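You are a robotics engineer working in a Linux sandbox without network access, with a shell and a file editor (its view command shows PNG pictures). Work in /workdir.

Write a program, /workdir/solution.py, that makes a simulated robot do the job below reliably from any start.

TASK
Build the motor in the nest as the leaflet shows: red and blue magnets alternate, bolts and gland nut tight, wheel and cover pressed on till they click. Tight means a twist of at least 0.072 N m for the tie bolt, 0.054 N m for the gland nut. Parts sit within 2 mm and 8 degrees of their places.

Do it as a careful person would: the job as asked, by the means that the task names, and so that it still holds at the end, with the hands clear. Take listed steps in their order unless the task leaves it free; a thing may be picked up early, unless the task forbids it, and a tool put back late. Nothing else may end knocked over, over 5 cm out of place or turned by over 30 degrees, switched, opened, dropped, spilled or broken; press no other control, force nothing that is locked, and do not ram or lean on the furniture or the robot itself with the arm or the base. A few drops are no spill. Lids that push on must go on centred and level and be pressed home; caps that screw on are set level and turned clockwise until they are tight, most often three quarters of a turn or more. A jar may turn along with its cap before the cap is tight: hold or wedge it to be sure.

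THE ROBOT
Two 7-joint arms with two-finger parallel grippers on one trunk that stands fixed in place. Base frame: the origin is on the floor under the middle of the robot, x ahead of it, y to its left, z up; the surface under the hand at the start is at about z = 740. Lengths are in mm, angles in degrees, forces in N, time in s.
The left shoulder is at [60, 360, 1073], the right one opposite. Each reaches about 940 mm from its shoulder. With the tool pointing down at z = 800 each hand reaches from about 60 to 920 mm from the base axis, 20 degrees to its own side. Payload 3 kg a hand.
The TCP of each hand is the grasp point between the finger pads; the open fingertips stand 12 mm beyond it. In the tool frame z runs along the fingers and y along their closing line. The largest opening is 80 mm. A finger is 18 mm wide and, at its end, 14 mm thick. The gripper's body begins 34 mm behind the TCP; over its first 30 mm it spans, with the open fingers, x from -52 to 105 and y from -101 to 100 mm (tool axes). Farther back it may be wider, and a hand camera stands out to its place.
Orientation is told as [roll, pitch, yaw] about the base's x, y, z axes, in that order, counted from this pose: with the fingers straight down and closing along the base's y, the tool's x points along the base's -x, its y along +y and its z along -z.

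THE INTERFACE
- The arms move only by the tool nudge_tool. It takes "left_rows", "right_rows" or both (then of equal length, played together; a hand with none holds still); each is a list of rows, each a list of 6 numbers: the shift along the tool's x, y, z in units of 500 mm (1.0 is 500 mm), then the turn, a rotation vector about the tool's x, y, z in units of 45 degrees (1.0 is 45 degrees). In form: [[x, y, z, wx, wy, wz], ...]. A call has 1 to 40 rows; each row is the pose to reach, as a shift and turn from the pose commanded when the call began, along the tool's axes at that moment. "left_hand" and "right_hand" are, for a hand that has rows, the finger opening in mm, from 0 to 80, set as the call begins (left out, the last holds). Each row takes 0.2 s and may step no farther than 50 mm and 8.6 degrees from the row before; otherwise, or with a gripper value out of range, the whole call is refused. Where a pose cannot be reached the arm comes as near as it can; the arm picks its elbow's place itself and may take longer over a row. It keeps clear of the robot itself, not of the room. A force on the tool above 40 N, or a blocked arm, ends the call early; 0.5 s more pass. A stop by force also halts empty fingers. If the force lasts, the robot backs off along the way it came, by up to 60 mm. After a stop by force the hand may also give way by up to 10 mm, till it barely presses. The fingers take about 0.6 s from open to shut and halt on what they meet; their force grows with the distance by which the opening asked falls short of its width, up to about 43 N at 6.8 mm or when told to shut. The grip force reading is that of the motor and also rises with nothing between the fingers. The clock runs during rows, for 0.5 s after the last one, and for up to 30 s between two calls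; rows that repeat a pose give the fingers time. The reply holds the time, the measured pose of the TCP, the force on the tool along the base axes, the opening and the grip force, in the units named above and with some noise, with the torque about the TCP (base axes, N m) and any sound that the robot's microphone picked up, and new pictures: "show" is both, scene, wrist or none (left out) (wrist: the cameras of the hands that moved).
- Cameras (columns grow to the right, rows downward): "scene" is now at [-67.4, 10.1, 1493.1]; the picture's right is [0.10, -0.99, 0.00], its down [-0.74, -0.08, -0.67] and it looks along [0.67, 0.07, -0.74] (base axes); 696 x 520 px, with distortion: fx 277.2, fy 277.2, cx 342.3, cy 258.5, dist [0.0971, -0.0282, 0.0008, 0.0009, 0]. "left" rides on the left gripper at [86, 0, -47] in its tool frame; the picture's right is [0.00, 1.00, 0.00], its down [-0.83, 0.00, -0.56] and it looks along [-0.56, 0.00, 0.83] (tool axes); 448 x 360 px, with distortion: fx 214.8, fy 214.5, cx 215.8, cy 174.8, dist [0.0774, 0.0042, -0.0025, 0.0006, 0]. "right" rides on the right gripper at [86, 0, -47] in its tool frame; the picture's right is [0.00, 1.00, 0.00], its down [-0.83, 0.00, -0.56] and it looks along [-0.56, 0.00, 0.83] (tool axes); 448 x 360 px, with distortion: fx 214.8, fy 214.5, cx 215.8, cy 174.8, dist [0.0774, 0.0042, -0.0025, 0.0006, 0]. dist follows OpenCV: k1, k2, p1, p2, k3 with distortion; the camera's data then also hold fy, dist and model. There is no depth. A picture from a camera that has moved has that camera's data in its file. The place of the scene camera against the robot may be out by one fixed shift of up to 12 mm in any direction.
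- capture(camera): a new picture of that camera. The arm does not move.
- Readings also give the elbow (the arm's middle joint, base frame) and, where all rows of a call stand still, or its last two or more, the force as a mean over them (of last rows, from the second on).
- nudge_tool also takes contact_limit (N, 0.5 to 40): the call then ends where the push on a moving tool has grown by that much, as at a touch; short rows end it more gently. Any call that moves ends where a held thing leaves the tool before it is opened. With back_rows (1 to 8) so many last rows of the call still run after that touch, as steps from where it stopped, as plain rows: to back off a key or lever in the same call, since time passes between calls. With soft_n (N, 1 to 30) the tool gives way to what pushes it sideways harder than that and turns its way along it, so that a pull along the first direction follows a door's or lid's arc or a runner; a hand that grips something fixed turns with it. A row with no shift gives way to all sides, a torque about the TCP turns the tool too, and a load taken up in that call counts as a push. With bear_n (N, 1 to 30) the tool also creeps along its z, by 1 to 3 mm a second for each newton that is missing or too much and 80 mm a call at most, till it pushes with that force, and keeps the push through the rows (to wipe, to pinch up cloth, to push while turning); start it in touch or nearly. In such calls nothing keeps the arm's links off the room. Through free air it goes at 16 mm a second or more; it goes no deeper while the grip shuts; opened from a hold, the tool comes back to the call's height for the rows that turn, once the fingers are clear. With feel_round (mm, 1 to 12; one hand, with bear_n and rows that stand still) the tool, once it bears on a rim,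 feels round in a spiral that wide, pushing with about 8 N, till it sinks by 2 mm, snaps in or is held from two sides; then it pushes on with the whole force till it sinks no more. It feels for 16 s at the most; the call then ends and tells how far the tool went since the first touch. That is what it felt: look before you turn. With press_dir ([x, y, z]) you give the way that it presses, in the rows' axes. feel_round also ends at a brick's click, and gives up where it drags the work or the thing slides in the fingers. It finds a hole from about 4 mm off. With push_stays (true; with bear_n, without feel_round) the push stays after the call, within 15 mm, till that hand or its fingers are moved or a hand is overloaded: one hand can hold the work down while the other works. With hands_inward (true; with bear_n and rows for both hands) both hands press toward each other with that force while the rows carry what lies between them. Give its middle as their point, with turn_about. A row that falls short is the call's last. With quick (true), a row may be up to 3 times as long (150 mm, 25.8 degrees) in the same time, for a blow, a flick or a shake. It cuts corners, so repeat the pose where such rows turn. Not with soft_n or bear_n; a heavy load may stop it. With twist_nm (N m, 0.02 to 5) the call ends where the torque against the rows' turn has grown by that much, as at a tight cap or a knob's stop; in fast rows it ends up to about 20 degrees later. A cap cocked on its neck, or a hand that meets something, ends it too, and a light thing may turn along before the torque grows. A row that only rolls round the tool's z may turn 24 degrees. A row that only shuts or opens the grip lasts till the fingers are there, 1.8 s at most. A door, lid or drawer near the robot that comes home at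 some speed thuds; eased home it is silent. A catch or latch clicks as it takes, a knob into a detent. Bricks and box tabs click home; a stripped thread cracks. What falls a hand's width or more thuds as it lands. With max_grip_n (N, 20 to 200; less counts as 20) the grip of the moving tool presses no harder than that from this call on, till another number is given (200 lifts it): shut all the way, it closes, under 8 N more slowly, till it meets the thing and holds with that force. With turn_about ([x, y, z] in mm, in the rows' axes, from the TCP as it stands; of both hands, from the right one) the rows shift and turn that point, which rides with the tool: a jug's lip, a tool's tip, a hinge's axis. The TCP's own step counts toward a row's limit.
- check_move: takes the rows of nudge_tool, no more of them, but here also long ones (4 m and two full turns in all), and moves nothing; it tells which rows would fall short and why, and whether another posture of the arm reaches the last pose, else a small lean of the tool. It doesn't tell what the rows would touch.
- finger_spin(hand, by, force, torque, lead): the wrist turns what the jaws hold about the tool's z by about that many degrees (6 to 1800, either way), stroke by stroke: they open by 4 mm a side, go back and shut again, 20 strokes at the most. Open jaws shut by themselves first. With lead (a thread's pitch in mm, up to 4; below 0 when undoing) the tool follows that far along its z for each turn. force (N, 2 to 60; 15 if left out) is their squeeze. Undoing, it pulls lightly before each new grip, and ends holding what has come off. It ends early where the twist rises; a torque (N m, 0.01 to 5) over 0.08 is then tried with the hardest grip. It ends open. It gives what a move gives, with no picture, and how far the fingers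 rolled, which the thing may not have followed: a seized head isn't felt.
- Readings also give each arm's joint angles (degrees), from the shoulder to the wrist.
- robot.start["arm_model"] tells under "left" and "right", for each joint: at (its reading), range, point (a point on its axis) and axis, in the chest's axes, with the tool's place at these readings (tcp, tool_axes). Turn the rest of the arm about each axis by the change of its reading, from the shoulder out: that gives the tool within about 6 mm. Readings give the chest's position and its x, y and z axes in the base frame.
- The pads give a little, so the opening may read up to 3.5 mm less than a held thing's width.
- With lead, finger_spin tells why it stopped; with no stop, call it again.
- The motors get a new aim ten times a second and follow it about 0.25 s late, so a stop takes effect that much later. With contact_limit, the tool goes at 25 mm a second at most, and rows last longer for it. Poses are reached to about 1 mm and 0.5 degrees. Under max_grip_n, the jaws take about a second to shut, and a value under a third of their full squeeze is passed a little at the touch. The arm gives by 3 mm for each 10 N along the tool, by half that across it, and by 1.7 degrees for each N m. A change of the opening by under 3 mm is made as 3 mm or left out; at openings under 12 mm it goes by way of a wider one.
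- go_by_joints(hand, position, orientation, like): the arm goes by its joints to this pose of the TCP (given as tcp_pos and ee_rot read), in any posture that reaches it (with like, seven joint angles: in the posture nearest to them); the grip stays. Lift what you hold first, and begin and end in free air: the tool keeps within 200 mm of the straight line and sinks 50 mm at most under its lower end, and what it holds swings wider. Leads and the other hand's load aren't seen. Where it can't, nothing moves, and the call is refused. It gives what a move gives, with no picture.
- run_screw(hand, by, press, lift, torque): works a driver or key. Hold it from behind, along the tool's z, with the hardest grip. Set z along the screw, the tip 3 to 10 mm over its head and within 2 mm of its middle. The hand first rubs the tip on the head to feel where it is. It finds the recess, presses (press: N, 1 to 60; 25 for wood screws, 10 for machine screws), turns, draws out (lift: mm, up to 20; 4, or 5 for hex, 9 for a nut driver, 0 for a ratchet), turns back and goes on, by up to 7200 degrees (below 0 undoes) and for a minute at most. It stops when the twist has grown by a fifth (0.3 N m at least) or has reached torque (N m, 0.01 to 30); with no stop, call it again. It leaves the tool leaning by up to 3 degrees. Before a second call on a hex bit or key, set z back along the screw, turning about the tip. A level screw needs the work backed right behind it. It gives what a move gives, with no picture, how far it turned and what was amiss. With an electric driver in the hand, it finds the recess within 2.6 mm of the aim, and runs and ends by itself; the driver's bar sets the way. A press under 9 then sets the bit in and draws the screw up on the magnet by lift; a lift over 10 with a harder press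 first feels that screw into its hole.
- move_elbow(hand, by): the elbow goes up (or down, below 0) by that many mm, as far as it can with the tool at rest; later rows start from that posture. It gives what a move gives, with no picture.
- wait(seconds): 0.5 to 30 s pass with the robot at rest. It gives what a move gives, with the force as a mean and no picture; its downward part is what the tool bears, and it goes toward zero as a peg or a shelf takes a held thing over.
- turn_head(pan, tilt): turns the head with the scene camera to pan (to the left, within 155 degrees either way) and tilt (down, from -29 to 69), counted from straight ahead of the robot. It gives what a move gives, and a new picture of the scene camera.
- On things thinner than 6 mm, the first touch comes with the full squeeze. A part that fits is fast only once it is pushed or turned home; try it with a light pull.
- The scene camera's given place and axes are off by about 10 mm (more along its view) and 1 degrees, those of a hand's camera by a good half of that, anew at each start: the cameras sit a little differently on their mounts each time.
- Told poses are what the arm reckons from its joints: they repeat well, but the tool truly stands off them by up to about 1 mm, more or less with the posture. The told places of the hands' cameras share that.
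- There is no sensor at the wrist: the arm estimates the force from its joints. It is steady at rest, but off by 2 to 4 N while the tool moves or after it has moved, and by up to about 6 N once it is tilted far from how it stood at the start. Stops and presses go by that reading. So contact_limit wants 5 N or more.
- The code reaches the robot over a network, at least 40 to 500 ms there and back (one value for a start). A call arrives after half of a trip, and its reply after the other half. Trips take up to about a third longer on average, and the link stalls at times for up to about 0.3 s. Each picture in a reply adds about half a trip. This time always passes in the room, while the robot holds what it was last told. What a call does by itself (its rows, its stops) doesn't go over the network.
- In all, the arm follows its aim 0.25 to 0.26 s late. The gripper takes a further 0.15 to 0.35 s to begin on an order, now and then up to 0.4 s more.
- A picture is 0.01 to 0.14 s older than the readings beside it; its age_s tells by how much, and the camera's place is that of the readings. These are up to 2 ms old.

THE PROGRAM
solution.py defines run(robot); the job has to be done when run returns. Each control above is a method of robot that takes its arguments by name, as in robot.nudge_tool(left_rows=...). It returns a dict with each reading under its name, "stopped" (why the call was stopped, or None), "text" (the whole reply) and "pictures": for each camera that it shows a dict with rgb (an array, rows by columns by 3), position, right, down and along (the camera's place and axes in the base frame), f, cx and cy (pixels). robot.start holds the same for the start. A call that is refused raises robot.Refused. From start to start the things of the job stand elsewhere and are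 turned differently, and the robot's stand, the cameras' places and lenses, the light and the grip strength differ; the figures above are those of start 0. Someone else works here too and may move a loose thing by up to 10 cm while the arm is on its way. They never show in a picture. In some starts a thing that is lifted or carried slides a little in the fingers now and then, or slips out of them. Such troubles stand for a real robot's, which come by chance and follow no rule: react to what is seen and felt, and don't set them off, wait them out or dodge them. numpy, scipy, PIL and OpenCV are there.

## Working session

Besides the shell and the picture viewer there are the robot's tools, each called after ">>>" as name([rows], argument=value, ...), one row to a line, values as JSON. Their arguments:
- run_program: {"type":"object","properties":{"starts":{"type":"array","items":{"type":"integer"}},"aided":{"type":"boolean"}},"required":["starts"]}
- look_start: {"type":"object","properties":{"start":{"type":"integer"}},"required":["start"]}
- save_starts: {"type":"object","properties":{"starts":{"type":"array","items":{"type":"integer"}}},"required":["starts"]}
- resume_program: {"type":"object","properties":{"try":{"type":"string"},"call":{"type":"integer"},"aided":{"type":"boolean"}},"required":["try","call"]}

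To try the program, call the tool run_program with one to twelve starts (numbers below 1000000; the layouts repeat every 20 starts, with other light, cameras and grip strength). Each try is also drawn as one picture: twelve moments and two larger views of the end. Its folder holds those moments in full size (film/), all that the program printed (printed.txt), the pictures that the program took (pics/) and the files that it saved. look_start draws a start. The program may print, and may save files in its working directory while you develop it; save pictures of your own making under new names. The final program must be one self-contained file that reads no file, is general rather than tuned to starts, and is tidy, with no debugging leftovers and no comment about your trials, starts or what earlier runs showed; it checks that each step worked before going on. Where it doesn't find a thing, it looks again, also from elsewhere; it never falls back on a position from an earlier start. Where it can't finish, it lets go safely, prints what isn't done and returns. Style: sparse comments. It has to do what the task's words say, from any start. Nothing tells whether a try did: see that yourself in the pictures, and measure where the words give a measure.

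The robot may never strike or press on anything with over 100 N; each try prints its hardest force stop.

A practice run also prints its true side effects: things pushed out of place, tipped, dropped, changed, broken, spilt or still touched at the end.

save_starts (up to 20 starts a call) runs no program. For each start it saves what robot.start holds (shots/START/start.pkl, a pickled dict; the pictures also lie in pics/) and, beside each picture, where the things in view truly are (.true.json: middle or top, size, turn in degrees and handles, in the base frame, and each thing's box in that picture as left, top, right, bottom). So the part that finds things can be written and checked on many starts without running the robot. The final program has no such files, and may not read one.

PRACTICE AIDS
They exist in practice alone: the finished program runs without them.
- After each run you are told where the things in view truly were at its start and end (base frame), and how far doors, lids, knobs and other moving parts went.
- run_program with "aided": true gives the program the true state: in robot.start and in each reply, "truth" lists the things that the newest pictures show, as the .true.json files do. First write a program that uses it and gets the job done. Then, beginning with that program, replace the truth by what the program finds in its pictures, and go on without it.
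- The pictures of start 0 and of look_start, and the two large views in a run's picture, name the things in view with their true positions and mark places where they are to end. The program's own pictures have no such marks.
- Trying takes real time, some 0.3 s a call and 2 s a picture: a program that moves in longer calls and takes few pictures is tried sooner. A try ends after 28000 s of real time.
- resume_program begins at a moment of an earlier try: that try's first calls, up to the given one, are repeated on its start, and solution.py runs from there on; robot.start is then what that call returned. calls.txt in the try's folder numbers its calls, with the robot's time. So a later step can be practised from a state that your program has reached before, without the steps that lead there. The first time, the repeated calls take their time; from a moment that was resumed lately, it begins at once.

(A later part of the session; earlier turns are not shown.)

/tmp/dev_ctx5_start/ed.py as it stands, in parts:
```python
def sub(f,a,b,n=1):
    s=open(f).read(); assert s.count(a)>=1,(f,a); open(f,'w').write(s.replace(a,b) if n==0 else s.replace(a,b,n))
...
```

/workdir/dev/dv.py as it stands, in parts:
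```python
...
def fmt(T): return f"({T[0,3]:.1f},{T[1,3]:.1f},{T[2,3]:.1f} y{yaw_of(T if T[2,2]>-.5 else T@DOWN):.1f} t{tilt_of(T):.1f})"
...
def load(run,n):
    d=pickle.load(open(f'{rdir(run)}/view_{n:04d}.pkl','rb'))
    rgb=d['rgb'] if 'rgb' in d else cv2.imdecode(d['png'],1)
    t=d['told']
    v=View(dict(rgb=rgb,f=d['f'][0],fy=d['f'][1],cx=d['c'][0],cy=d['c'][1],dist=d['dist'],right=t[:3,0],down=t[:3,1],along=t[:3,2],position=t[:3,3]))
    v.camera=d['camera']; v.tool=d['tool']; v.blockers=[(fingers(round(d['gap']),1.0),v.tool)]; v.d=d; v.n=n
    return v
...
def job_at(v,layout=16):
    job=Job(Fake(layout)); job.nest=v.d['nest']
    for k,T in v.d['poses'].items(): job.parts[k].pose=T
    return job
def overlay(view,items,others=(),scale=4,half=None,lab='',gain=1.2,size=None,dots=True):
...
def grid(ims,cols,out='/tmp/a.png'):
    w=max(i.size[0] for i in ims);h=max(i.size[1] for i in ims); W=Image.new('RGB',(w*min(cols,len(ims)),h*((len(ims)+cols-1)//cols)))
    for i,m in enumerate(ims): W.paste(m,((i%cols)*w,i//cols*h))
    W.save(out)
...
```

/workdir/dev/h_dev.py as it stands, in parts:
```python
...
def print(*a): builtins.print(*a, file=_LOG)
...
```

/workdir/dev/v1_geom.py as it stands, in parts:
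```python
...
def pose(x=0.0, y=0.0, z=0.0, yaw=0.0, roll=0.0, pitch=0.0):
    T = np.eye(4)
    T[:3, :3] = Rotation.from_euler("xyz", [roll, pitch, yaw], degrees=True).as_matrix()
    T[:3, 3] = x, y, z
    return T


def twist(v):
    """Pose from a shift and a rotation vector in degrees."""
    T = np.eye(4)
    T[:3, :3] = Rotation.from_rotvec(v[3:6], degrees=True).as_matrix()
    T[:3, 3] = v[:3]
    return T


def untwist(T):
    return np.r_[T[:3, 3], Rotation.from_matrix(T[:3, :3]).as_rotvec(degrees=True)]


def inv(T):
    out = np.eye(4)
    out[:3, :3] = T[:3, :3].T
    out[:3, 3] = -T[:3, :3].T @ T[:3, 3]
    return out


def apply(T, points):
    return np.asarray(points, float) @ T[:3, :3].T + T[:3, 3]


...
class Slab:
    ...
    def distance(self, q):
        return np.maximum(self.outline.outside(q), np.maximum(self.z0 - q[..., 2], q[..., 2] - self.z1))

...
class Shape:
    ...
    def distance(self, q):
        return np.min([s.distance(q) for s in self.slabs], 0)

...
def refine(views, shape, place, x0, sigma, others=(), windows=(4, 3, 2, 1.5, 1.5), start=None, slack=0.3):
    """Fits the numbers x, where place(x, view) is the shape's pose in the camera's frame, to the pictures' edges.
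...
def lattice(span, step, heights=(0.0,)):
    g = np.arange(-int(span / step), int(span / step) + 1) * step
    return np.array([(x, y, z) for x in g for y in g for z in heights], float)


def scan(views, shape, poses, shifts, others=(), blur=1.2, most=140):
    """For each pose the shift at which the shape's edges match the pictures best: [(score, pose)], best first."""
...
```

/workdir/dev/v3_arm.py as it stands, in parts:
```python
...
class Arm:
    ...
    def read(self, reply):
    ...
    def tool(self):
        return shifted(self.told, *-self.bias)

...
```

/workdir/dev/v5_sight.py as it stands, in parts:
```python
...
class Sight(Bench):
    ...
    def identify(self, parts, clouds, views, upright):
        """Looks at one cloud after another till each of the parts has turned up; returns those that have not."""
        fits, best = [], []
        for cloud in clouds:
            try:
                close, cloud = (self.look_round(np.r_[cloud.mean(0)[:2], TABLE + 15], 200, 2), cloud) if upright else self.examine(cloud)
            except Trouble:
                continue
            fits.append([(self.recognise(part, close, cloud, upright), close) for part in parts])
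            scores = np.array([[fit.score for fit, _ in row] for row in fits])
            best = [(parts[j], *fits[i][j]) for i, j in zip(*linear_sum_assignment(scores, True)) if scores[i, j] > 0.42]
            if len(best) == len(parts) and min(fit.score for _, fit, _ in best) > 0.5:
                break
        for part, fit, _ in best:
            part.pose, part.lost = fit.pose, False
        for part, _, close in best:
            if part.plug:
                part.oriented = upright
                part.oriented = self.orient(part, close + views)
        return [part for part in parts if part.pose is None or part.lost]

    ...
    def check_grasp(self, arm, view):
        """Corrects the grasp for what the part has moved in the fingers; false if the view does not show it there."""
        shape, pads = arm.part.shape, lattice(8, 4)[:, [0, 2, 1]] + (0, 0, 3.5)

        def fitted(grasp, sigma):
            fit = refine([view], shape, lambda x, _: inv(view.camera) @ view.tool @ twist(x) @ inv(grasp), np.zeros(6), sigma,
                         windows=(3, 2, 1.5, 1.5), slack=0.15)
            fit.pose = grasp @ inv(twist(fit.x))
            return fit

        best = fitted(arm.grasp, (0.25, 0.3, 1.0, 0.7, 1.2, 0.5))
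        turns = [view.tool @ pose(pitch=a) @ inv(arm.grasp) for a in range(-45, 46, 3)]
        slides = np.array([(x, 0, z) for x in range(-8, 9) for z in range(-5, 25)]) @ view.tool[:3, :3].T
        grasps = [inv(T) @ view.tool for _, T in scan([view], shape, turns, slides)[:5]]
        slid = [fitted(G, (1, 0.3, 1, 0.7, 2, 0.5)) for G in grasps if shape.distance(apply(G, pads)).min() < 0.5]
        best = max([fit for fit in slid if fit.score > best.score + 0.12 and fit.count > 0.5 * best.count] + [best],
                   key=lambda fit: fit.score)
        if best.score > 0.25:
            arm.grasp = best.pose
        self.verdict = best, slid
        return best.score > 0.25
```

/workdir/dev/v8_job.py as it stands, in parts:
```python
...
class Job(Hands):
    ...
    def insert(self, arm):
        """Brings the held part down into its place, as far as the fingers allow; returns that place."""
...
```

```bash
cd /workdir/dev; cat v8_job.py; cat h_dev.py h_log.py x1.py x2.py x3.py mk.py dv.py ed.py lg.py
```

```text
# ---------------------------------------------------------------- the job

def spiral(k, step):
    return step * np.sqrt(k) * np.array([np.cos(2.4 * k), np.sin(2.4 * k)])


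class Job(Hands):
    def holder(self, part):
        return next((arm for arm in self.arms if arm.part is part), None) or self.fetch(part)

    def lower(self, arm, T, entry):
        """Goes down to T, the part meeting the motor that far over it; returns how far above T the hand was stopped."""
        for _ in range(3):
            before = arm.force[2]
            stopped = arm.move(T, contact_limit=7, rest=2)
            height = arm.tool[2, 3] - T[2, 3]
            if not stopped or height < 1 or arm.force[2] - before > 3 or entry - 5 < height < entry + 1:
                break
        return height

    def insert(self, arm):
        """Brings the held part down into its place, as far as the fingers allow; returns that place."""
        part, misses = arm.part, 0
        for _ in range(6):
            (cost, *_), (goal, *_) = self.placements(arm, part, arm.grasp, arm.hold, arm.tool)
            if not np.isfinite(cost):
                break
            before = arm.grasp
            view = self.look(arm, shifted(goal, z=part.entry + 9) @ arm.grasp)
            if not self.check_grasp(arm, view) and part.shape is not DRIVER:
                break
            if np.abs(untwist(inv(before) @ arm.grasp)).max() > 3:
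                continue
            if part.shape is BOLT:
                hole = settle([view], BOLT_HOLE, goal, (0.8, 0.8, 0.03, 0.03, 0.03, 0.03), [(BOLT, arm.load)], windows=(2.5, 2, 1.5))
                goal = hole.pose if hole.score > 0.5 else goal
            T = shifted(goal, *spiral(misses, 1.0)) @ arm.grasp
            drop = self.drop(part, [T], arm.hold)[0]
            arm.move(shifted(T, z=part.entry + 2), step=12, rest=2)
            height = drop + self.lower(arm, shifted(T, z=drop), part.entry - drop)
            if height > max(drop + 1.2, part.loose):
                arm.bear(8, 3, feel_round=3)
                height = arm.load[2, 3] - goal[2, 3]
            if -3 < height < max(drop + 1.2, part.loose):
                return goal
            arm.move(shifted(arm.target, z=max(4, part.entry + 6 - height)), step=6)
            misses += 1
        if not (part.slender and self.hand_over(arm)):
            self.set_aside(arm)
        raise Trouble(f"the {part.name} did not go in")

    def press(self, arm, part, force):
        """Presses the part down with the fingertips."""
        poses = np.array([pose(*part.pose[:3, 3], yaw) @ DOWN for yaw in heading(arm.tool) + np.arange(0, 360, 30)])
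        poses[:, 2, 3] += self.rise(spread(poses, fingers(part.press).skin(3)), 0, 0)
        T = poses[np.argmin(arm.strain(poses) + 0.02 * np.abs(arm.swing(poses) - arm.swing(arm.tool)))]
        arm.move(shifted(arm.target, z=max(0, T[2, 3] + 10 - arm.target[2, 3])), step=8)
        arm.move(shifted(T, z=10), gap=part.press, rest=4)
        arm.move(shifted(T, z=-1), step=2, contact_limit=6, rest=2)
        arm.bear(force, 6)
        height = arm.tool[2, 3] - T[2, 3]
        arm.move(shifted(arm.target, z=8), step=4)
        return height

    def inspect(self, arm, part):
        """Looks at the part from two sides and tells whether it sits in its place."""
        goal, point = part.pose, self.face(part) + UP * 6
        first = self.viewpoint(arm, point, heading(arm.tool), 110, 30, *self.parts.values())
        views = [self.look(arm, first, 80),
                 self.look(arm, self.viewpoint(arm, point, self.sideways(arm, first), 110, 30, *self.parts.values()))]
        if part.onto:
            base = self.parts[part.onto]
            base.pose = settle(views, base.shape, base.pose, (0.4, 0.4, 0.3, 0.5, 0.5, 2), self.around(point, base),
                               windows=(3, 2, 1.5, 1.5)).pose
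        others = self.around(point, part)
        seated = settle(views, part.shape, goal, (0.7, 0.7, 0.7, 1, 1, 3), others)
        tilts = [goal] + [about(part.middle, 9 * np.r_[way, 0]) @ goal for way in Disc(1).p[::3]]
        T = scan(views, part.shape, [shifted(T, z=z) for T in tilts for z in (4, 12)], lattice(3, 1.5, range(-3, 5)), others)[0][1]
        askew = settle(views, part.shape, T, (1.5, 1.5, 2, 5, 5, 3), others)
        self.verdict = seated, askew
        off = untwist(inv(goal) @ askew.pose)
        if askew.score > max(0.5, seated.score + 0.08) and askew.count > 30 and (
                off[2] > 4 if part.shape is MAGNET else off[2] > 2.5 or np.linalg.norm(off[3:5]) > 6):
            part.pose = askew.pose
            return False
        part.lost = not self.in_slot(part, views) if part.shape is MAGNET else seated.score < 0.35
        if part.period and part.shape is not MAGNET:
            part.pose = shifted(seated.pose, z=goal[2, 3] - seated.pose[2, 3])
        if part.plug and not part.lost:
            self.orient(part, views)
        return not part.lost and abs(wrap(yaw_of(inv(goal) @ part.pose))) < 6.5

    def choose_slot(self, magnet):
        """Gives the magnet the next free slot of its colour: blue on the nest's x axis, red on its y axis."""
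        views = self.look_round(self.face(magnet), 115, 1, magnet)
        magnet.lost = not self.confirm(magnet, views, 7)
        points = apply(magnet.pose, [(x, 0, z) for x in (-3, 0, 3) for z in range(3, 29, 2)])
        red = self.redness(views, points[unhidden(points, views[0].camera[:3, 3], self.around(points[0], magnet))])
        if magnet.lost or abs(red) < 0.25:
            raise Trouble(f"the {magnet.name} does not show its colour")
        taken = [p.seat[:2, 3] for p in self.parts.values() if p.fitted and p.shape is MAGNET]
        free = [s for s in range(int(red > 0), 4, 2) if not any(np.allclose(SLOTS[s], place) for place in taken)]
        if not free:
            raise Trouble(f"there is no slot left for the {magnet.name}")
        magnet.seat, magnet.colour = pose(*SLOTS[free[0]], 59, 90 * (free[0] + 1)), np.sign(red)

    def in_place(self, part, high=2.0):
        """Whether the part has already come to its place, or no more than so high over it."""
        if part.lost:
            self.find(part)
        if part.pose is None or part.seat is None:
            return False
        offs = [inv(self.goal(part)) @ P for P in self.guises(part)]
        return any(apart(off, np.eye(4)) < 2.5 and off[2, 3] < high and tilt_of(off) < 6
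                   and (not part.period or abs(wrap(yaw_of(off), part.period)) < 6.5) for off in offs)

    def bring(self, part):
        """Gets the part to its place, unless it is there, and returns the arm that is at work there."""
        if not self.in_place(part):
            if part.shape is MAGNET and part.pose is not None:
                self.choose_slot(part)
            arm = self.holder(part)
            clicks, goal = arm.clicks, self.insert(arm)
            if part.shape in (WHEEL, COVER) and arm.clicks == clicks:
                arm.bear(28, 8)
            part.fast = arm.clicks > clicks
            self.let_go(arm, goal)
            return arm
        arm = min(self.arms, key=lambda a: np.linalg.norm(a.shoulder - part.middle))
        self.send_home(self.other(arm))
        self.travel(arm, pose(*self.face(part) + UP * 70, arm.bearing(part.pose)) @ DOWN)
        part.pose = self.goal(part)
        return arm

    def fit(self, part):
        arm = self.bring(part)
        proud = self.press(arm, part, 10) if part.press is not None else 0
        if not self.inspect(arm, part) or proud > 2.5:
            part.pose = shifted(self.goal(part), z=proud) if proud > 2.5 else part.pose
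            raise Trouble(f"the {part.name} does not sit in its place")

    def click_on(self, part):
        arm = self.bring(part)
        clicks = arm.clicks
        proud = 0 if part.fast else self.press(arm, part, 30)
        part.fast |= arm.clicks > clicks
        if not self.inspect(arm, part) or not part.fast:
            part.pose = shifted(self.goal(part), z=max(2.5, proud)) if not (part.fast or part.lost) else part.pose
            raise Trouble(f"the {part.name} has not clicked home")

    def screw_on(self, nut):
        there = self.in_place(nut, nut.loose)
        arm = self.holder(nut)
        nut.pose, arm.part = self.goal(nut) if there else self.insert(arm), None
        for _ in range(4):
            nut.fast = "torque" in (arm.call("finger_spin", by=1200, force=15, torque=0.08, lead=1.25)["stopped"] or "")
            if nut.fast:
                break
        if not self.inspect(arm, nut) or not nut.fast:
            raise Trouble("the gland nut is not tight")

    def tighten(self, bolt):
        arm, head = self.holder(self.parts["driver"]), apply(bolt.pose, (0, 0, 70))
        for attempt in range(7):
            tip = head + np.r_[spiral(attempt, 1.6), 6]
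            yaws = [pose(*tip, yaw) for yaw in range(0, 360, 15)]
            P = min((arm.leaned(P @ arm.grasp, tip) @ inv(arm.grasp) for P in yaws),
                    key=lambda P: arm.strain(P @ arm.grasp) + 0.01 * abs(arm.swing(P @ arm.grasp) - arm.swing(arm.tool)))
            self.check_grasp(arm, self.look(arm, P @ arm.grasp))
            clicks = arm.clicks
            arm.call("run_screw", by=3600, press=10, lift=4)
            if arm.clicks > clicks:
                bolt.pose = shifted(bolt.pose, z=-3)
                return
        raise Trouble(f"the {bolt.name} is not tight")

    def put_back(self, tool):
        arm = self.holder(tool)
        self.let_go(arm, self.insert(arm))
        views = [self.look(arm, self.viewpoint(arm, self.face(tool), heading(arm.tool), 90, 40, tool), 80)]
        if not self.confirm(tool, views, 4):
            tool.lost = True
            raise Trouble(f"the {tool.name} is not back in its stand")

    def steps(self):
        """The leaflet's steps: what to do, with which part, and the words for it."""
        parts = list(self.parts.values())
        first, (driver, board, wheel, cover, nut) = parts[:-5], parts[-5:]
        return ([(self.fit, part, "fitted") for part in first] + [(self.tighten, bolt, "tightened") for bolt in first[-4:]]
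                + [(self.put_back, driver, "put back"), (self.fit, board, "fitted"), (self.click_on, wheel, "pressed on"),
                   (self.click_on, cover, "pressed on"), (self.screw_on, nut, "screwed on")])

    def persist(self, step, *arguments, tries=8):
        for _ in range(tries):
            try:
                step(*arguments)
                return True
            except (Trouble, self.robot.Refused) as trouble:
                print(trouble)
        return False

    def withdraw(self):
        for arm in self.arms:
            if arm.part is self.parts["driver"]:
                self.persist(self.put_back, arm.part, tries=1)
            if arm.part:
                self.set_aside(arm)
            self.send_home(arm)


def run(robot):
    job = Job(robot)
    steps = job.steps()
    if job.persist(job.survey, tries=2):
        while steps and job.persist(*steps[0][:2]):
            steps.pop(0)[1].fitted = True
    if job.nest is not None:
        job.persist(job.withdraw, tries=3)
    print("not done: " + ", ".join(f"{part.name} {done}" for _, part, done in steps) if steps else "the motor is built")


# ================= dev harness
import pickle, time, os, traceback, builtins, warnings
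np.set_printoptions(precision=2, suppress=True, linewidth=190)
_LOG = open('log.txt', 'w', buffering=1)
def print(*a): builtins.print(*a, file=_LOG)
say = builtins.print
TRUE_NAME = {"flange": "flange", "rotor": "rotor", "stator": "stator", "shield": "shield", "wheel": "wheel", "cover": "cover", "gland nut": "nut", "hall board": "board", "balance ring": "ring", "washer": "washer"}
def tn(name): return TRUE_NAME.get(name) or [w for w in ('bearing', 'magnet', 'bolt', 'driver') if w in name][0]
class Spy:
    def __init__(s, robot, n0=0):
        s._r = robot; s.start = robot.start; s.n = n0; s.truth = {}; s.latest = []; s.note(robot.start); s.Refused = robot.Refused; s.t = robot.start.get('t', 0); s.hard = ''; s.limit = 1e9
    def note(s, o):
        if o.get('truth'):
            s.latest = o['truth']
            for t in o['truth']: s.truth[t['name']] = t
    def __getattr__(s, name):
        f = getattr(s._r, name)
        def g(**k):
            if s.t > s.limit: raise RuntimeError('dev time limit')
            o = f(**k); s.n += 1; s.note(o); s.t = o.get('t', s.t)
            known = ("stops so far", 'left_', 'right_', 't:', 'chest', 'head', 'left joints', 'right joints', 'truth')
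            extra = [l for l in o['text'].split('\n') if not l.startswith(known) and l != s.hard]
            for l in extra:
                if l.startswith('hardest press'): s.hard = l
            if extra and name not in ('capture', 'move_elbow'):
                t = ' | '.join(extra)
                for a, b in (("; the commanded pose now lies on the row's line, as far along as the tool got", ''), ('the force on the tool changed by as much as was asked', 'touch'), ('; the commanded pose is now the measured one', ''), ('stopped in row', 'row'), (' hand)', ')')): t = t.replace(a, b)
                print(f'   [{s.n} {name.replace("nudge_tool", "")}]', t[:300])
            return o
        return g
def fmt(T): return f"({T[0,3]:.1f},{T[1,3]:.1f},{T[2,3]:.1f} y{yaw_of(T if T[2,2]>-.5 else T@DOWN):.1f} t{tilt_of(T):.1f})"
SKIP = ('robot', 'arms', 'parts')
def snapshot(job, tag):
    d = dict(parts={k: {a: getattr(p, a) for a in ('pose', 'fitted', 'seat', 'lost', 'colour', 'oriented', 'fast')} for k, p in job.parts.items()},
             job={k: v for k, v in job.__dict__.items() if k not in SKIP},
             arms=[{k: (v.name if k == 'part' and v else v.__dict__ if k == 'hold' and v else v) for k, v in a.__dict__.items() if k not in ('robot', 'reply')} for a in job.arms])
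    pickle.dump(d, open(f'state_{job.robot.n}.pkl', 'wb')); print(f'## state {job.robot.n} t={job.robot.t:.0f} {tag}')
def restore(job, d):
    for k, v in d['parts'].items(): job.parts[k].__dict__.update(v)
    job.__dict__.update(d['job'])
    for a, s in zip(job.arms, d['arms']):
        a.__dict__.update(s)
        if a.part: a.part = job.parts[a.part]
        if isinstance(a.hold, dict): h = Hold(1, 1); h.__dict__.update(a.hold); a.hold = h
        a.reply = {}
def truths(job, name, near, within=60):
    return [t for t in job.robot.latest if t['name'].endswith(tn(name)) and np.linalg.norm(np.array(t['centre'][:2]) - near[:2]) < within]
def tt(job, name, near, within=45, rel=None):
    rel = job.nest[:3, 3] if rel is None else rel
    ts = sorted(truths(job, name, near, within), key=lambda t: np.linalg.norm(np.array(t['centre']) - near))[:1]
    return ' '.join(f"TRUE{np.round(np.array(t['centre']) - rel).astype(int).tolist()} z{t['foot_top_z'][0]-740:.0f}..{t['foot_top_z'][1]-740:.0f} y{t['yaw']:.0f} t{t['tilt']}" for t in ts)
def after(cls, name):
    def deco(hook):
        f = getattr(cls, name)
        def g(self, *a, **k):
            r = f(self, *a, **k); hook(self, r, *a, **k); return r
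        setattr(cls, name, g)
    return deco
JOB = [None]
@after(Arm, 'view')
def _(arm, v):
    job = JOB[0]
    pickle.dump(dict(f=v.f, c=v.c, dist=v.dist, told=v.told, camera=v.camera, tool=v.tool, gap=arm.gap, side=arm.side, truth=job.robot.latest, nest=job.nest, part=arm.part and arm.part.name, grasp=arm.grasp,
                     other=(job.other(arm).tool, job.other(arm).gap), png=cv2.imencode('.png', v.rgb)[1], poses={k: p.pose for k, p in job.parts.items()}), open(f'view_{job.robot.n:04d}.pkl', 'wb'))
    v.n = job.robot.n
_settle = settle
def settle(views, shape, T, *a, **k):
    fit = _settle(views, shape, T, *a, **k); LAST[:] = [fit]; return fit
LAST = []
def rel(job, T): return fmt(inv(job.nest) @ T)
def nm(job, part, T=None): return tt(job, part.name, apply(part.pose if T is None else T, part.shape.middle))
@after(Sight, 'calibrate')
def _(job, f, arm): print('calibrated', arm.side, untwist(arm.fix), 'bias', arm.bias, fmt(job.nest))
@after(Sight, 'survey')
def _(job, r):
    for p in job.parts.values():
        if p.home is None: print('   found', p.name, rel(job, p.pose), [t['centre'] - job.nest[:3, 3].round() for k, t in job.robot.truth.items() if k.endswith(tn(p.name))][:1])
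@after(Sight, 'confirm')
def _(job, ok, part, views, span, least=0, keep=False): print(f'   confirm v{views[-1].n}', ok, round(LAST[0].score, 2), LAST[0].x, rel(job, LAST[0].pose), nm(job, part, LAST[0].pose))
@after(Sight, 'check_grasp')
def _(job, ok, arm, view): f, slid = job.verdict; print(f'   in hand v{view.n}', round(f.score, 2), 'SLID' if f in slid else round(max([0] + [s.score for s in slid]), 2), f.x, 'load', rel(job, arm.load), nm(job, arm.part, arm.load))
@after(Sight, 'recognise')
def _(job, f, part, views, cloud, upright):
    if not upright: print(f'   recognise v{views[0].n}', len(cloud), round(f.score, 2), rel(job, f.pose), nm(job, part, f.pose))
@after(Sight, 'find')
def _(job, r, part): print('   FOUND', part.name, rel(job, part.pose), nm(job, part))
@after(Sight, 'redness')
def _(job, r, *a): print('   redness', round(r, 2))
@after(Hands, 'close_on')
def _(job, r, part, at, plan): arm = plan.arm; print('   gripped', arm.side, fmt(arm.grasp), 'lean', round(lean(arm.tool)), 'cost', round(plan.cost), 'gap', arm.gap, 'j', arm.joints.round())
@after(Hands, 'drag')
def _(job, r, part, arm, gap, T, shift): print('   DRAGGED', arm.side, gap, 'lean', round(lean(T)), shift, rel(job, part.pose), part.lost)
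@after(Hands, 'set_aside')
def _(job, r, arm): print('   ASIDE', rel(job, arm.load))
@after(Hands, 'hand_over')
def _(job, r, arm): print('   HANDED', r and rel(job, job.other(arm).load))
@after(Hands, 'sight_held')
def _(job, T, arm, views): print(f'   held v{views[0].n}', round(LAST[0].score, 2), untwist(inv(arm.load) @ T), 'leans', lean(arm.tool).round(), lean(job.other(arm).tool).round(), rel(job, T), nm(job, arm.part, T))
@after(Job, 'lower')
def _(job, h, arm, T, entry=0): print(f'   lowered to {h:.1f}', rel(job, arm.load), 'force', arm.force)
@after(Job, 'press')
def _(job, h, arm, part, force): print(f'   pressed {h:.1f}')
@after(Job, 'inspect')
def _(job, ok, arm, part):
    s, a = job.verdict[:2]
    print(f'   inspect v{job.robot.n}', ok, round(s.score, 2), s.x, '| rival', round(a.score, 2), rel(job, a.pose), nm(job, part), '| base', part.onto and rel(job, job.parts[part.onto].pose))
_persist = Job.persist
def persist(job, step, *a, **k):
    print('==', step.__name__, a[0].name if a else '', f't={job.robot.t:.0f}'); job.robot.limit = job.robot.t + 450
    r = _persist(job, step, *a, **k)
    if r and a: a[0].fitted = True
    job.done = getattr(job, 'done', 0) + bool(r and a); job.verdict = None
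    snapshot(job, 'ok' if r else 'FAILED'); return r
Job.persist = persist
def setup(robot):
    robot=Spy(robot,N0); job=JOB[0]=Job(robot)
    if STATE: restore(job,STATE)
    return job
def main(job, last=99):
    steps = job.steps()[getattr(job,'done',0):last]
    if STATE or job.persist(job.survey, tries=2):
        while steps and job.persist(*steps[0][:2]): steps.pop(0)
    if job.nest is not None: job.persist(job.withdraw, tries=3)
    say("not done: " + steps[0][1].name if steps else "the motor is built", f"t={job.robot.t:.0f}")
def run(robot):
  try: main(setup(robot))
  except Exception as e: traceback.print_exc(file=_LOG); say('ERR',repr(e))
START16 = {"flange":(412,68,-48),"stator":(430,-134,210),"shield":(508,291,-47),"rotor":(725,112,91),"wheel":(610,-397,0),"cover":(451,-458,0),"gland nut":(323,-277,0)}
def setup(robot):
    robot=Spy(robot,N0); job=JOB[0]=Job(robot)
    if STATE: restore(job,STATE); return job
    job.nest=pose(570,-50,740)
    for arm in job.arms: job.calibrate(arm)
    for k,p in job.parts.items():
        p.pose = job.nest@p.home if p.home is not None else pose(*START16[k][:2],740,START16[k][2])
    for i,s in zip((1,2,3,4),(1,3,0,2)): job.parts[f'magnet {i}'].seat=pose(*SLOTS[s],59,90*(s+1))
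    snapshot(job,'calibrated')
    return job
def run(robot):
  try:
    job=setup(robot); arm=job.arms[1]; job.send_home(job.arms[0])
    T=pose(590,-30,960,20)@DOWN
    def raw(steps,tag,rest=2,**k):
        out=[]
        for s in steps:
            rows=[list(np.r_[np.array(s)@(pose(yaw=20)@DOWN)[:3,:3]/500,0,0,0])]*(1+rest)
            arm.read(job.robot.nudge_tool(right_rows=[[float(x) for x in r] for r in rows],**k)); arm.aim=shifted(arm.aim,*s)
            e=untwist(arm.told@inv(arm.aim)); out.append('%.1f,%.1f,%.1f|%.1f,%.1f'%(*(arm.told[:3,3]-arm.aim[:3,3]),*e[3:5]))
        print(tag,'  '.join(out))
    job.travel(arm,T,rest=1); print('start',arm.told[:3,3]-arm.aim[:3,3])
    raw([(0,0,0)]*3,'rest')
    raw([(0,0,-2)]*6,'down2')
    raw([(0,0,-2)]*6,'down2 limit',contact_limit=8)
    raw([(0,0,12)]*2,'up12')
    raw([(0,0,-3)]*6,'down3 rest5',rest=5)
    raw([(0,0,0)]*3,'rest')
    raw([(.6,0,0)]*4+[(0,-.6,0)]*4,'side.6')
    raw([(.3,0,0)]*4+[(0,-.3,0)]*4,'side.3')
    raw([(0,0,5),(0,0,-5)]*3,'updown5')
    raw([(0,0,-1)]*8,'down1')
  except Exception as e: traceback.print_exc(file=_LOG); say('ERR',e)
import sys,os,glob,pickle,base64
src=''.join(open(f).read() for f in sorted(glob.glob('v[0-9]_*.py')))
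if sys.argv[1]!='final':
    src+=open('h_dev.py').read()+open('h_log.py').read()
    if len(sys.argv)>3:
        d=glob.glob(f'../runs/{sys.argv[2]}*')[0]
        src+=f"\nimport base64\nN0={sys.argv[3]}\nSTATE=pickle.loads(base64.b64decode({base64.b64encode(open(f'{d}/state_{sys.argv[3]}.pkl','rb').read())!r}))\n"
    else: src+="\nN0=0\nSTATE=None\n"
    src+=open(sys.argv[1]).read()
open('../solution.py','w').write(src)
compile(src,'s','exec')
import pickle,os,glob,time
from PIL import Image, ImageDraw
HERE='/workdir/dev'
for f in sorted(f for f in os.listdir(HERE) if f[0]=='v' and f[1].isdigit() and f.endswith('.py')):
    exec(compile(open(os.path.join(HERE,f)).read(),f,'exec'))
np.set_printoptions(precision=2,suppress=True,linewidth=170)
def fmt(T): return f"({T[0,3]:.1f},{T[1,3]:.1f},{T[2,3]:.1f} y{yaw_of(T if T[2,2]>-.5 else T@DOWN):.1f} t{tilt_of(T):.1f})"
def rdir(run): return glob.glob(f'/workdir/runs/{run}*')[0]
def load(run,n):
    d=pickle.load(open(f'{rdir(run)}/view_{n:04d}.pkl','rb'))
    rgb=d['rgb'] if 'rgb' in d else cv2.imdecode(d['png'],1)
    t=d['told']
    v=View(dict(rgb=rgb,f=d['f'][0],fy=d['f'][1],cx=d['c'][0],cy=d['c'][1],dist=d['dist'],right=t[:3,0],down=t[:3,1],along=t[:3,2],position=t[:3,3]))
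    v.camera=d['camera']; v.tool=d['tool']; v.blockers=[(fingers(round(d['gap']),1.0),v.tool)]; v.d=d; v.n=n
    return v
def numbers(run): return sorted(int(f[-8:-4]) for f in glob.glob(f'{rdir(run)}/view_*.pkl'))
class Fake:
    Refused=Exception
    def __init__(s,n=16): s.start=pickle.load(open(f'/workdir/shots/{n}/start.pkl','rb'))
def job_at(v,layout=16):
    job=Job(Fake(layout)); job.nest=v.d['nest']
    for k,T in v.d['poses'].items(): job.parts[k].pose=T
    return job
def overlay(view,items,others=(),scale=4,half=None,lab='',gain=1.2,size=None,dots=True):
    pts=[visible_edges(view,sh,inv(view.camera)@T,others)[3] for sh,T in items]
    uv=np.vstack(pts+[view.project(apply(items[0][1],items[0][0].middle)[None])]); c=(uv.min(0)+uv.max(0))/2
    if half is None: half=int((uv.max(0)-uv.min(0)).max()/2+10)
    if size: scale=size/(2*half)
    u0,v0=np.round(c-half).astype(int)
    im=Image.fromarray(np.clip(view.image*gain,0,255).astype('uint8')).crop((u0,v0,u0+2*half,v0+2*half)).resize((int(2*half*scale),)*2,Image.BICUBIC)
    d=ImageDraw.Draw(im)
    for p,col in zip(pts if dots else [],[(255,0,255),(0,255,255),(255,255,0),(255,0,0)]*3):
        for u,v in (p-(u0,v0)+.5)*scale: d.rectangle([u-.5,v-.5,u+.5,v+.5],fill=col)
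    im=im.rotate(180); ImageDraw.Draw(im).text((3,3),lab,fill=(255,255,0)); return im
def whole(v,lab='',gain=1.1,scale=1):
    im=Image.fromarray(np.clip(v.image*gain,0,255).astype('uint8')).rotate(180); im=im.resize((int(im.size[0]*scale),int(im.size[1]*scale))); ImageDraw.Draw(im).text((3,3),lab or str(getattr(v,'n','')),fill=(255,255,0)); return im
def grid(ims,cols,out='/tmp/a.png'):
    w=max(i.size[0] for i in ims);h=max(i.size[1] for i in ims); W=Image.new('RGB',(w*min(cols,len(ims)),h*((len(ims)+cols-1)//cols)))
    for i,m in enumerate(ims): W.paste(m,((i%cols)*w,i//cols*h))
    W.save(out)
def dims(views,shape,T,others=(),window=2):
    A={}
    for v in views:
        Q=inv(v.camera)@T; P,N,ids,uv,n=visible_edges(v,shape,Q,others)
        r,w=nearest_edges(v,uv,n,window)
        a=((v.pixels(apply(Q,P+.01*N))-uv)*n).sum(1)/.01; b=((v.pixels(apply(Q,P+[0,0,.01]))-uv)*n).sum(1)/.01
        for i in set(ids):
            k=ids==i; A.setdefault(i,[]).append(np.c_[a[k],b[k],r[k],w[k],np.hypot(P[k,0],P[k,1]),P[k,2]])
    for i in sorted(A):
        M=np.vstack(A[i]); s=np.zeros(2)
        for _ in range(8):
            w=M[:,3]/(1+((M[:,2]-M[:,:2]@s)/.6)**2)**2; s=np.linalg.solve(M[:,:2].T@(M[:,:2]*w[:,None])+np.eye(2)*.5,M[:,:2].T@(w*M[:,2]))
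        print(f'   curve {i} r~{M[:,4].mean():.1f} z~{M[:,5].mean():.1f} n={len(M)} dr={s[0]:+.2f} dz={s[1]:+.2f} w={M[:,3].mean():.2f} fit={w.mean():.2f}')
LOOSE=('flange','stator','shield','rotor','wheel','cover','gland nut')
LAY=pickle.load(open(HERE+'/layouts.pkl','rb')); NESTS=pickle.load(open(HERE+'/nests.pkl','rb'))
def true_pose(layout,name):
    x,y,z,a=LAY[layout][name.split()[-1]]; return pose(x,y,z,a+(90 if name=='stator' else 0))
def survey_runs(): return [os.path.basename(d) for d in sorted(glob.glob('/workdir/runs/02[45]_*'))]
def survey_data(run):
    L=open(rdir(run)+'/log.txt').read().splitlines()
    close=[(np.array([float(x) for x in l[l.index('[')+1:l.index(']')].split()]),[int(x) for x in l[l.index(']')+1:].split()]) for l in L if l.startswith('close')]
    ns=numbers(run); return ns[8:14]+ns[22:28],close
def layout_job(lay):
    job=Job(Fake(lay)); job.nest=pose(*NESTS[lay]); job.leaflet=job.nest@pickle.load(open(HERE+'/leaflets.pkl','rb'))[lay]
    for k,p in job.parts.items(): p.pose=job.nest@p.home if p.home is not None else true_pose(lay,k)
    for i,s in zip((1,2,3,4),(1,3,0,2)): job.parts[f'magnet {i}'].seat=pose(*SLOTS[s],59,90*(s+1))
    return job
def state_job(run,n):
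    d=pickle.load(open(f'{rdir(run)}/state_{n}.pkl','rb')); job=Job(Fake(int(run.split('start')[1])%20))
    for k, v in d['parts'].items(): job.parts[k].__dict__.update(v)
    job.__dict__.update(d['job'])
    for a, s in zip(job.arms, d['arms']):
        a.__dict__.update(s)
        if a.part: a.part = job.parts[a.part]
        if isinstance(a.hold, dict): a.hold = next(h for h in (a.part.holds if a.part else [Hold(1,1)]) if not a.part or h.__dict__==a.hold or h is a.part.holds[-1])
    return job
def sub(f,a,b,n=1):
    s=open(f).read(); assert s.count(a)>=1,(f,a); open(f,'w').write(s.replace(a,b) if n==0 else s.replace(a,b,n))
def cut(f,a,b,new):
    s=open(f).read(); i=s.index(a); j=s.index(b,i+1) if b else len(s); open(f,'w').write(s[:i]+new+s[j:])
import sys,re
out=[];cur=[]
for l in open(sys.argv[1]):
    if l.startswith('## state'): continue
    if l.startswith('=='): out.append(cur);cur=[]
    cur.append(l.rstrip())
out.append(cur)
for c in out[1:]:
    t='\n'.join(c)
    if re.search(sys.argv[2],t):
        for l in c:
            if re.search(r'sealed bearing \[0. 0.\] \[44',l): continue
            l=re.sub(r'stopped in row \d+ \((left|right) hand\): ','',l).replace('; the commanded pose is now the measured one','').replace('nudge_tool','').replace('tool went since the first touch','went')
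            l=re.sub(r' +',' ',l); l=re.sub(r'force \[[^]]*\]','',l)
            print(l[:150])
```

```bash
cd /workdir/dev; cat > /tmp/e1.py <<'EOF'
import sys; sys.path.insert(0,'/workdir/dev')
exec(open('/workdir/dev/dv.py').read())
v=load('027_start225',102); job=job_at(v,5); part=job.parts['rotor']; shape=part.shape
G0=v.d['grasp']; print(fmt(G0), v.d['gap'])
t=[t for t in v.d['truth'] if t['name'].endswith('rotor')]; print(t)
def fitted(grasp, sigma):
    fit = refine([v], shape, lambda x, _: inv(v.camera) @ v.tool @ twist(x) @ inv(grasp), np.zeros(6), sigma, windows=(3, 2, 1.5, 1.5), slack=0.15)
    fit.pose = grasp @ inv(twist(fit.x)); return fit
t0=time.time()
turns = [v.tool @ pose(pitch=a) @ inv(G0) for a in range(-45, 46, 3)]
slides = np.array([(x, 0, z) for x in range(-14, 15) for z in range(-5, 32)]) @ v.tool[:3, :3].T
found=scan([v], shape, turns, slides); print(time.time()-t0)
pads=lattice(8, 4)[:, [0, 2, 1]] + (0, 0, 3.5)
ims=[]
for s,T in found[:8]:
    G=inv(T)@v.tool; f=fitted(G,(1,.3,1,.7,2,.5))
    print(round(s,2), untwist(inv(G0)@G), round(shape.distance(apply(G,pads)).min(),1), round(f.score,2), f.count, fmt(v.tool@inv(f.pose)))
    ims.append(overlay(v,[(shape,v.tool@inv(f.pose))],size=380,half=90,lab=f'{f.score:.2f}'))
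grid(ims,4)
EOF
OMP_NUM_THREADS=1 python3 /tmp/e1.py
```

```text
(0.5,-0.3,94.0 y-30.0 t179.9) 5.3
[{'name': 'slotted rotor', 'centre': [644.0, 15.0, 830.0], 'size': [33.0, 33.0, 115.0], 'yaw': 165.0, 'tilt': 28, 'foot_top_z': [770.0, 890.0]}]
0.323807954788208
0.33 [  9.03  -0.     4.74   0.   -39.    -0.  ] -4.7 0.34 288 (626.1,25.4,814.5 y0.1 t38.7)
0.3 [  9.27  -0.     4.26   0.   -36.     0.  ] -4.6 0.32 284 (628.5,24.3,812.9 y0.2 t37.4)
0.25 [  9.44  -0.     4.46   0.   -42.     0.  ] -4.2 0.35 288 (623.9,27.1,816.2 y0.2 t40.9)
0.23 [  6.05  -0.   -31.71   0.   -27.     0.  ] 0.5 0.41 436 (623.4,27.9,776.3 y0.2 t27.4)
0.22 [  7.71   0.   -31.35   0.   -30.    -0.  ] 0.4 0.39 438 (620.3,29.5,777.9 y0.2 t29.9)
0.22 [  3.98  -0.   -31.07   0.   -24.     0.  ] -0.5 0.4 428 (626.6,26.1,775.2 y0.1 t24.7)
0.2 [ -3.64  -0.   -28.93   0.   -15.     0.  ] -2.3 0.3 420 (637.3,17.6,771.6 y0.2 t15.2)
0.19 [ -8.41  -0.   -23.61   0.    -9.     0.  ] -2.0 0.25 417 (644.6,12.6,774.8 y0.0 t9.0)
```

View /tmp/a.png

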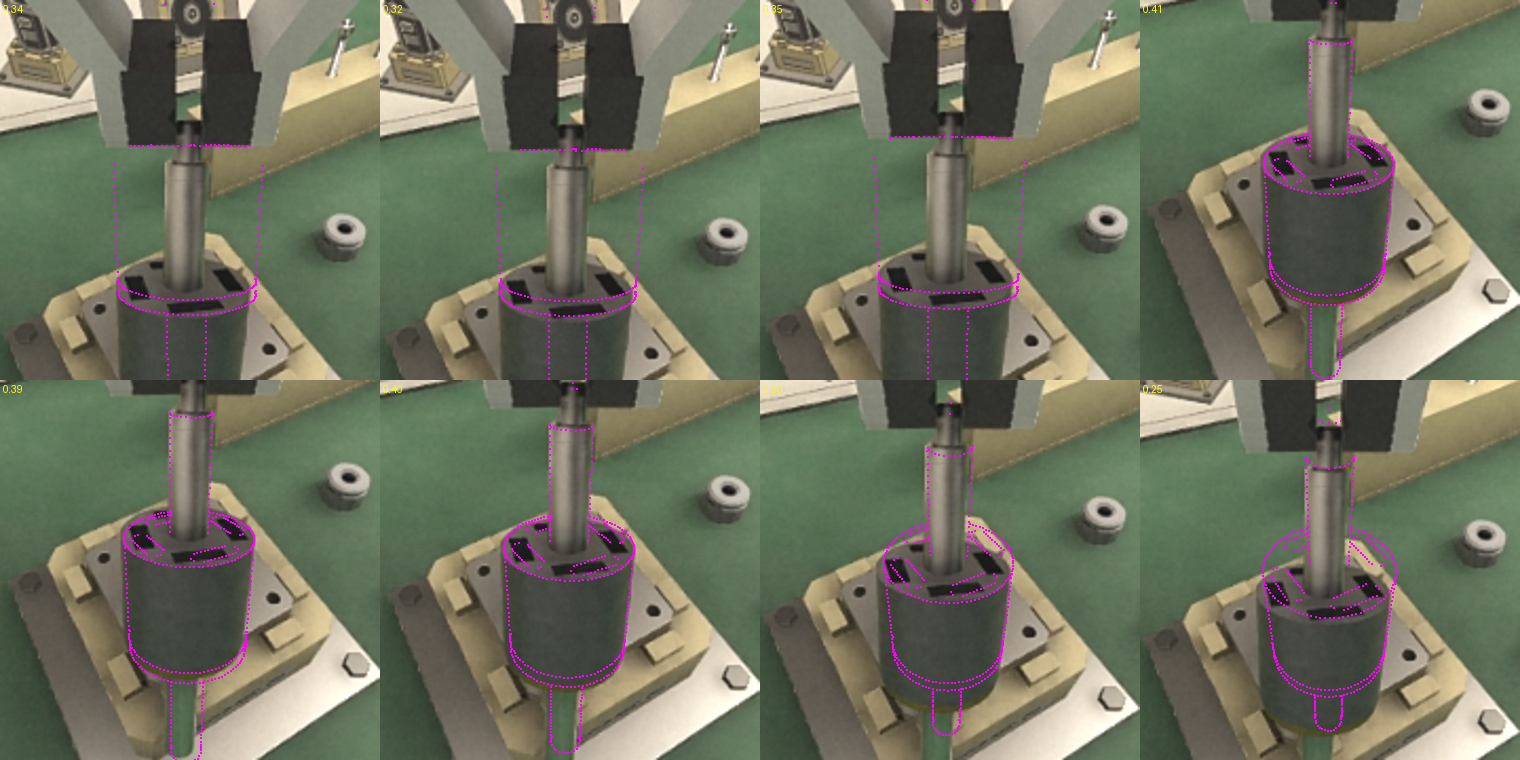

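```bash
cd /workdir/dev; python3 - <<'EOF'
from ed import *
sub('v5_sight.py','for x in range(-8, 9) for z in range(-5, 25)])','for x in range(-12, 13) for z in range(-5, 32)])')
sub('v5_sight.py','scan([view], shape, turns, slides)[:5]]','scan([view], shape, turns, slides)[:8]]')
sub('v5_sight.py','if fit.score > best.score + 0.12 and','if fit.score > max(0.36, best.score + 0.12) and')
sub('v5_sight.py','if scores[i, j] > 0.42]','if scores[i, j] > 0.36]')
EOF
cat x1.py x2.py > x.py; python3 mk.py x.py
```

```text
(no output)
```

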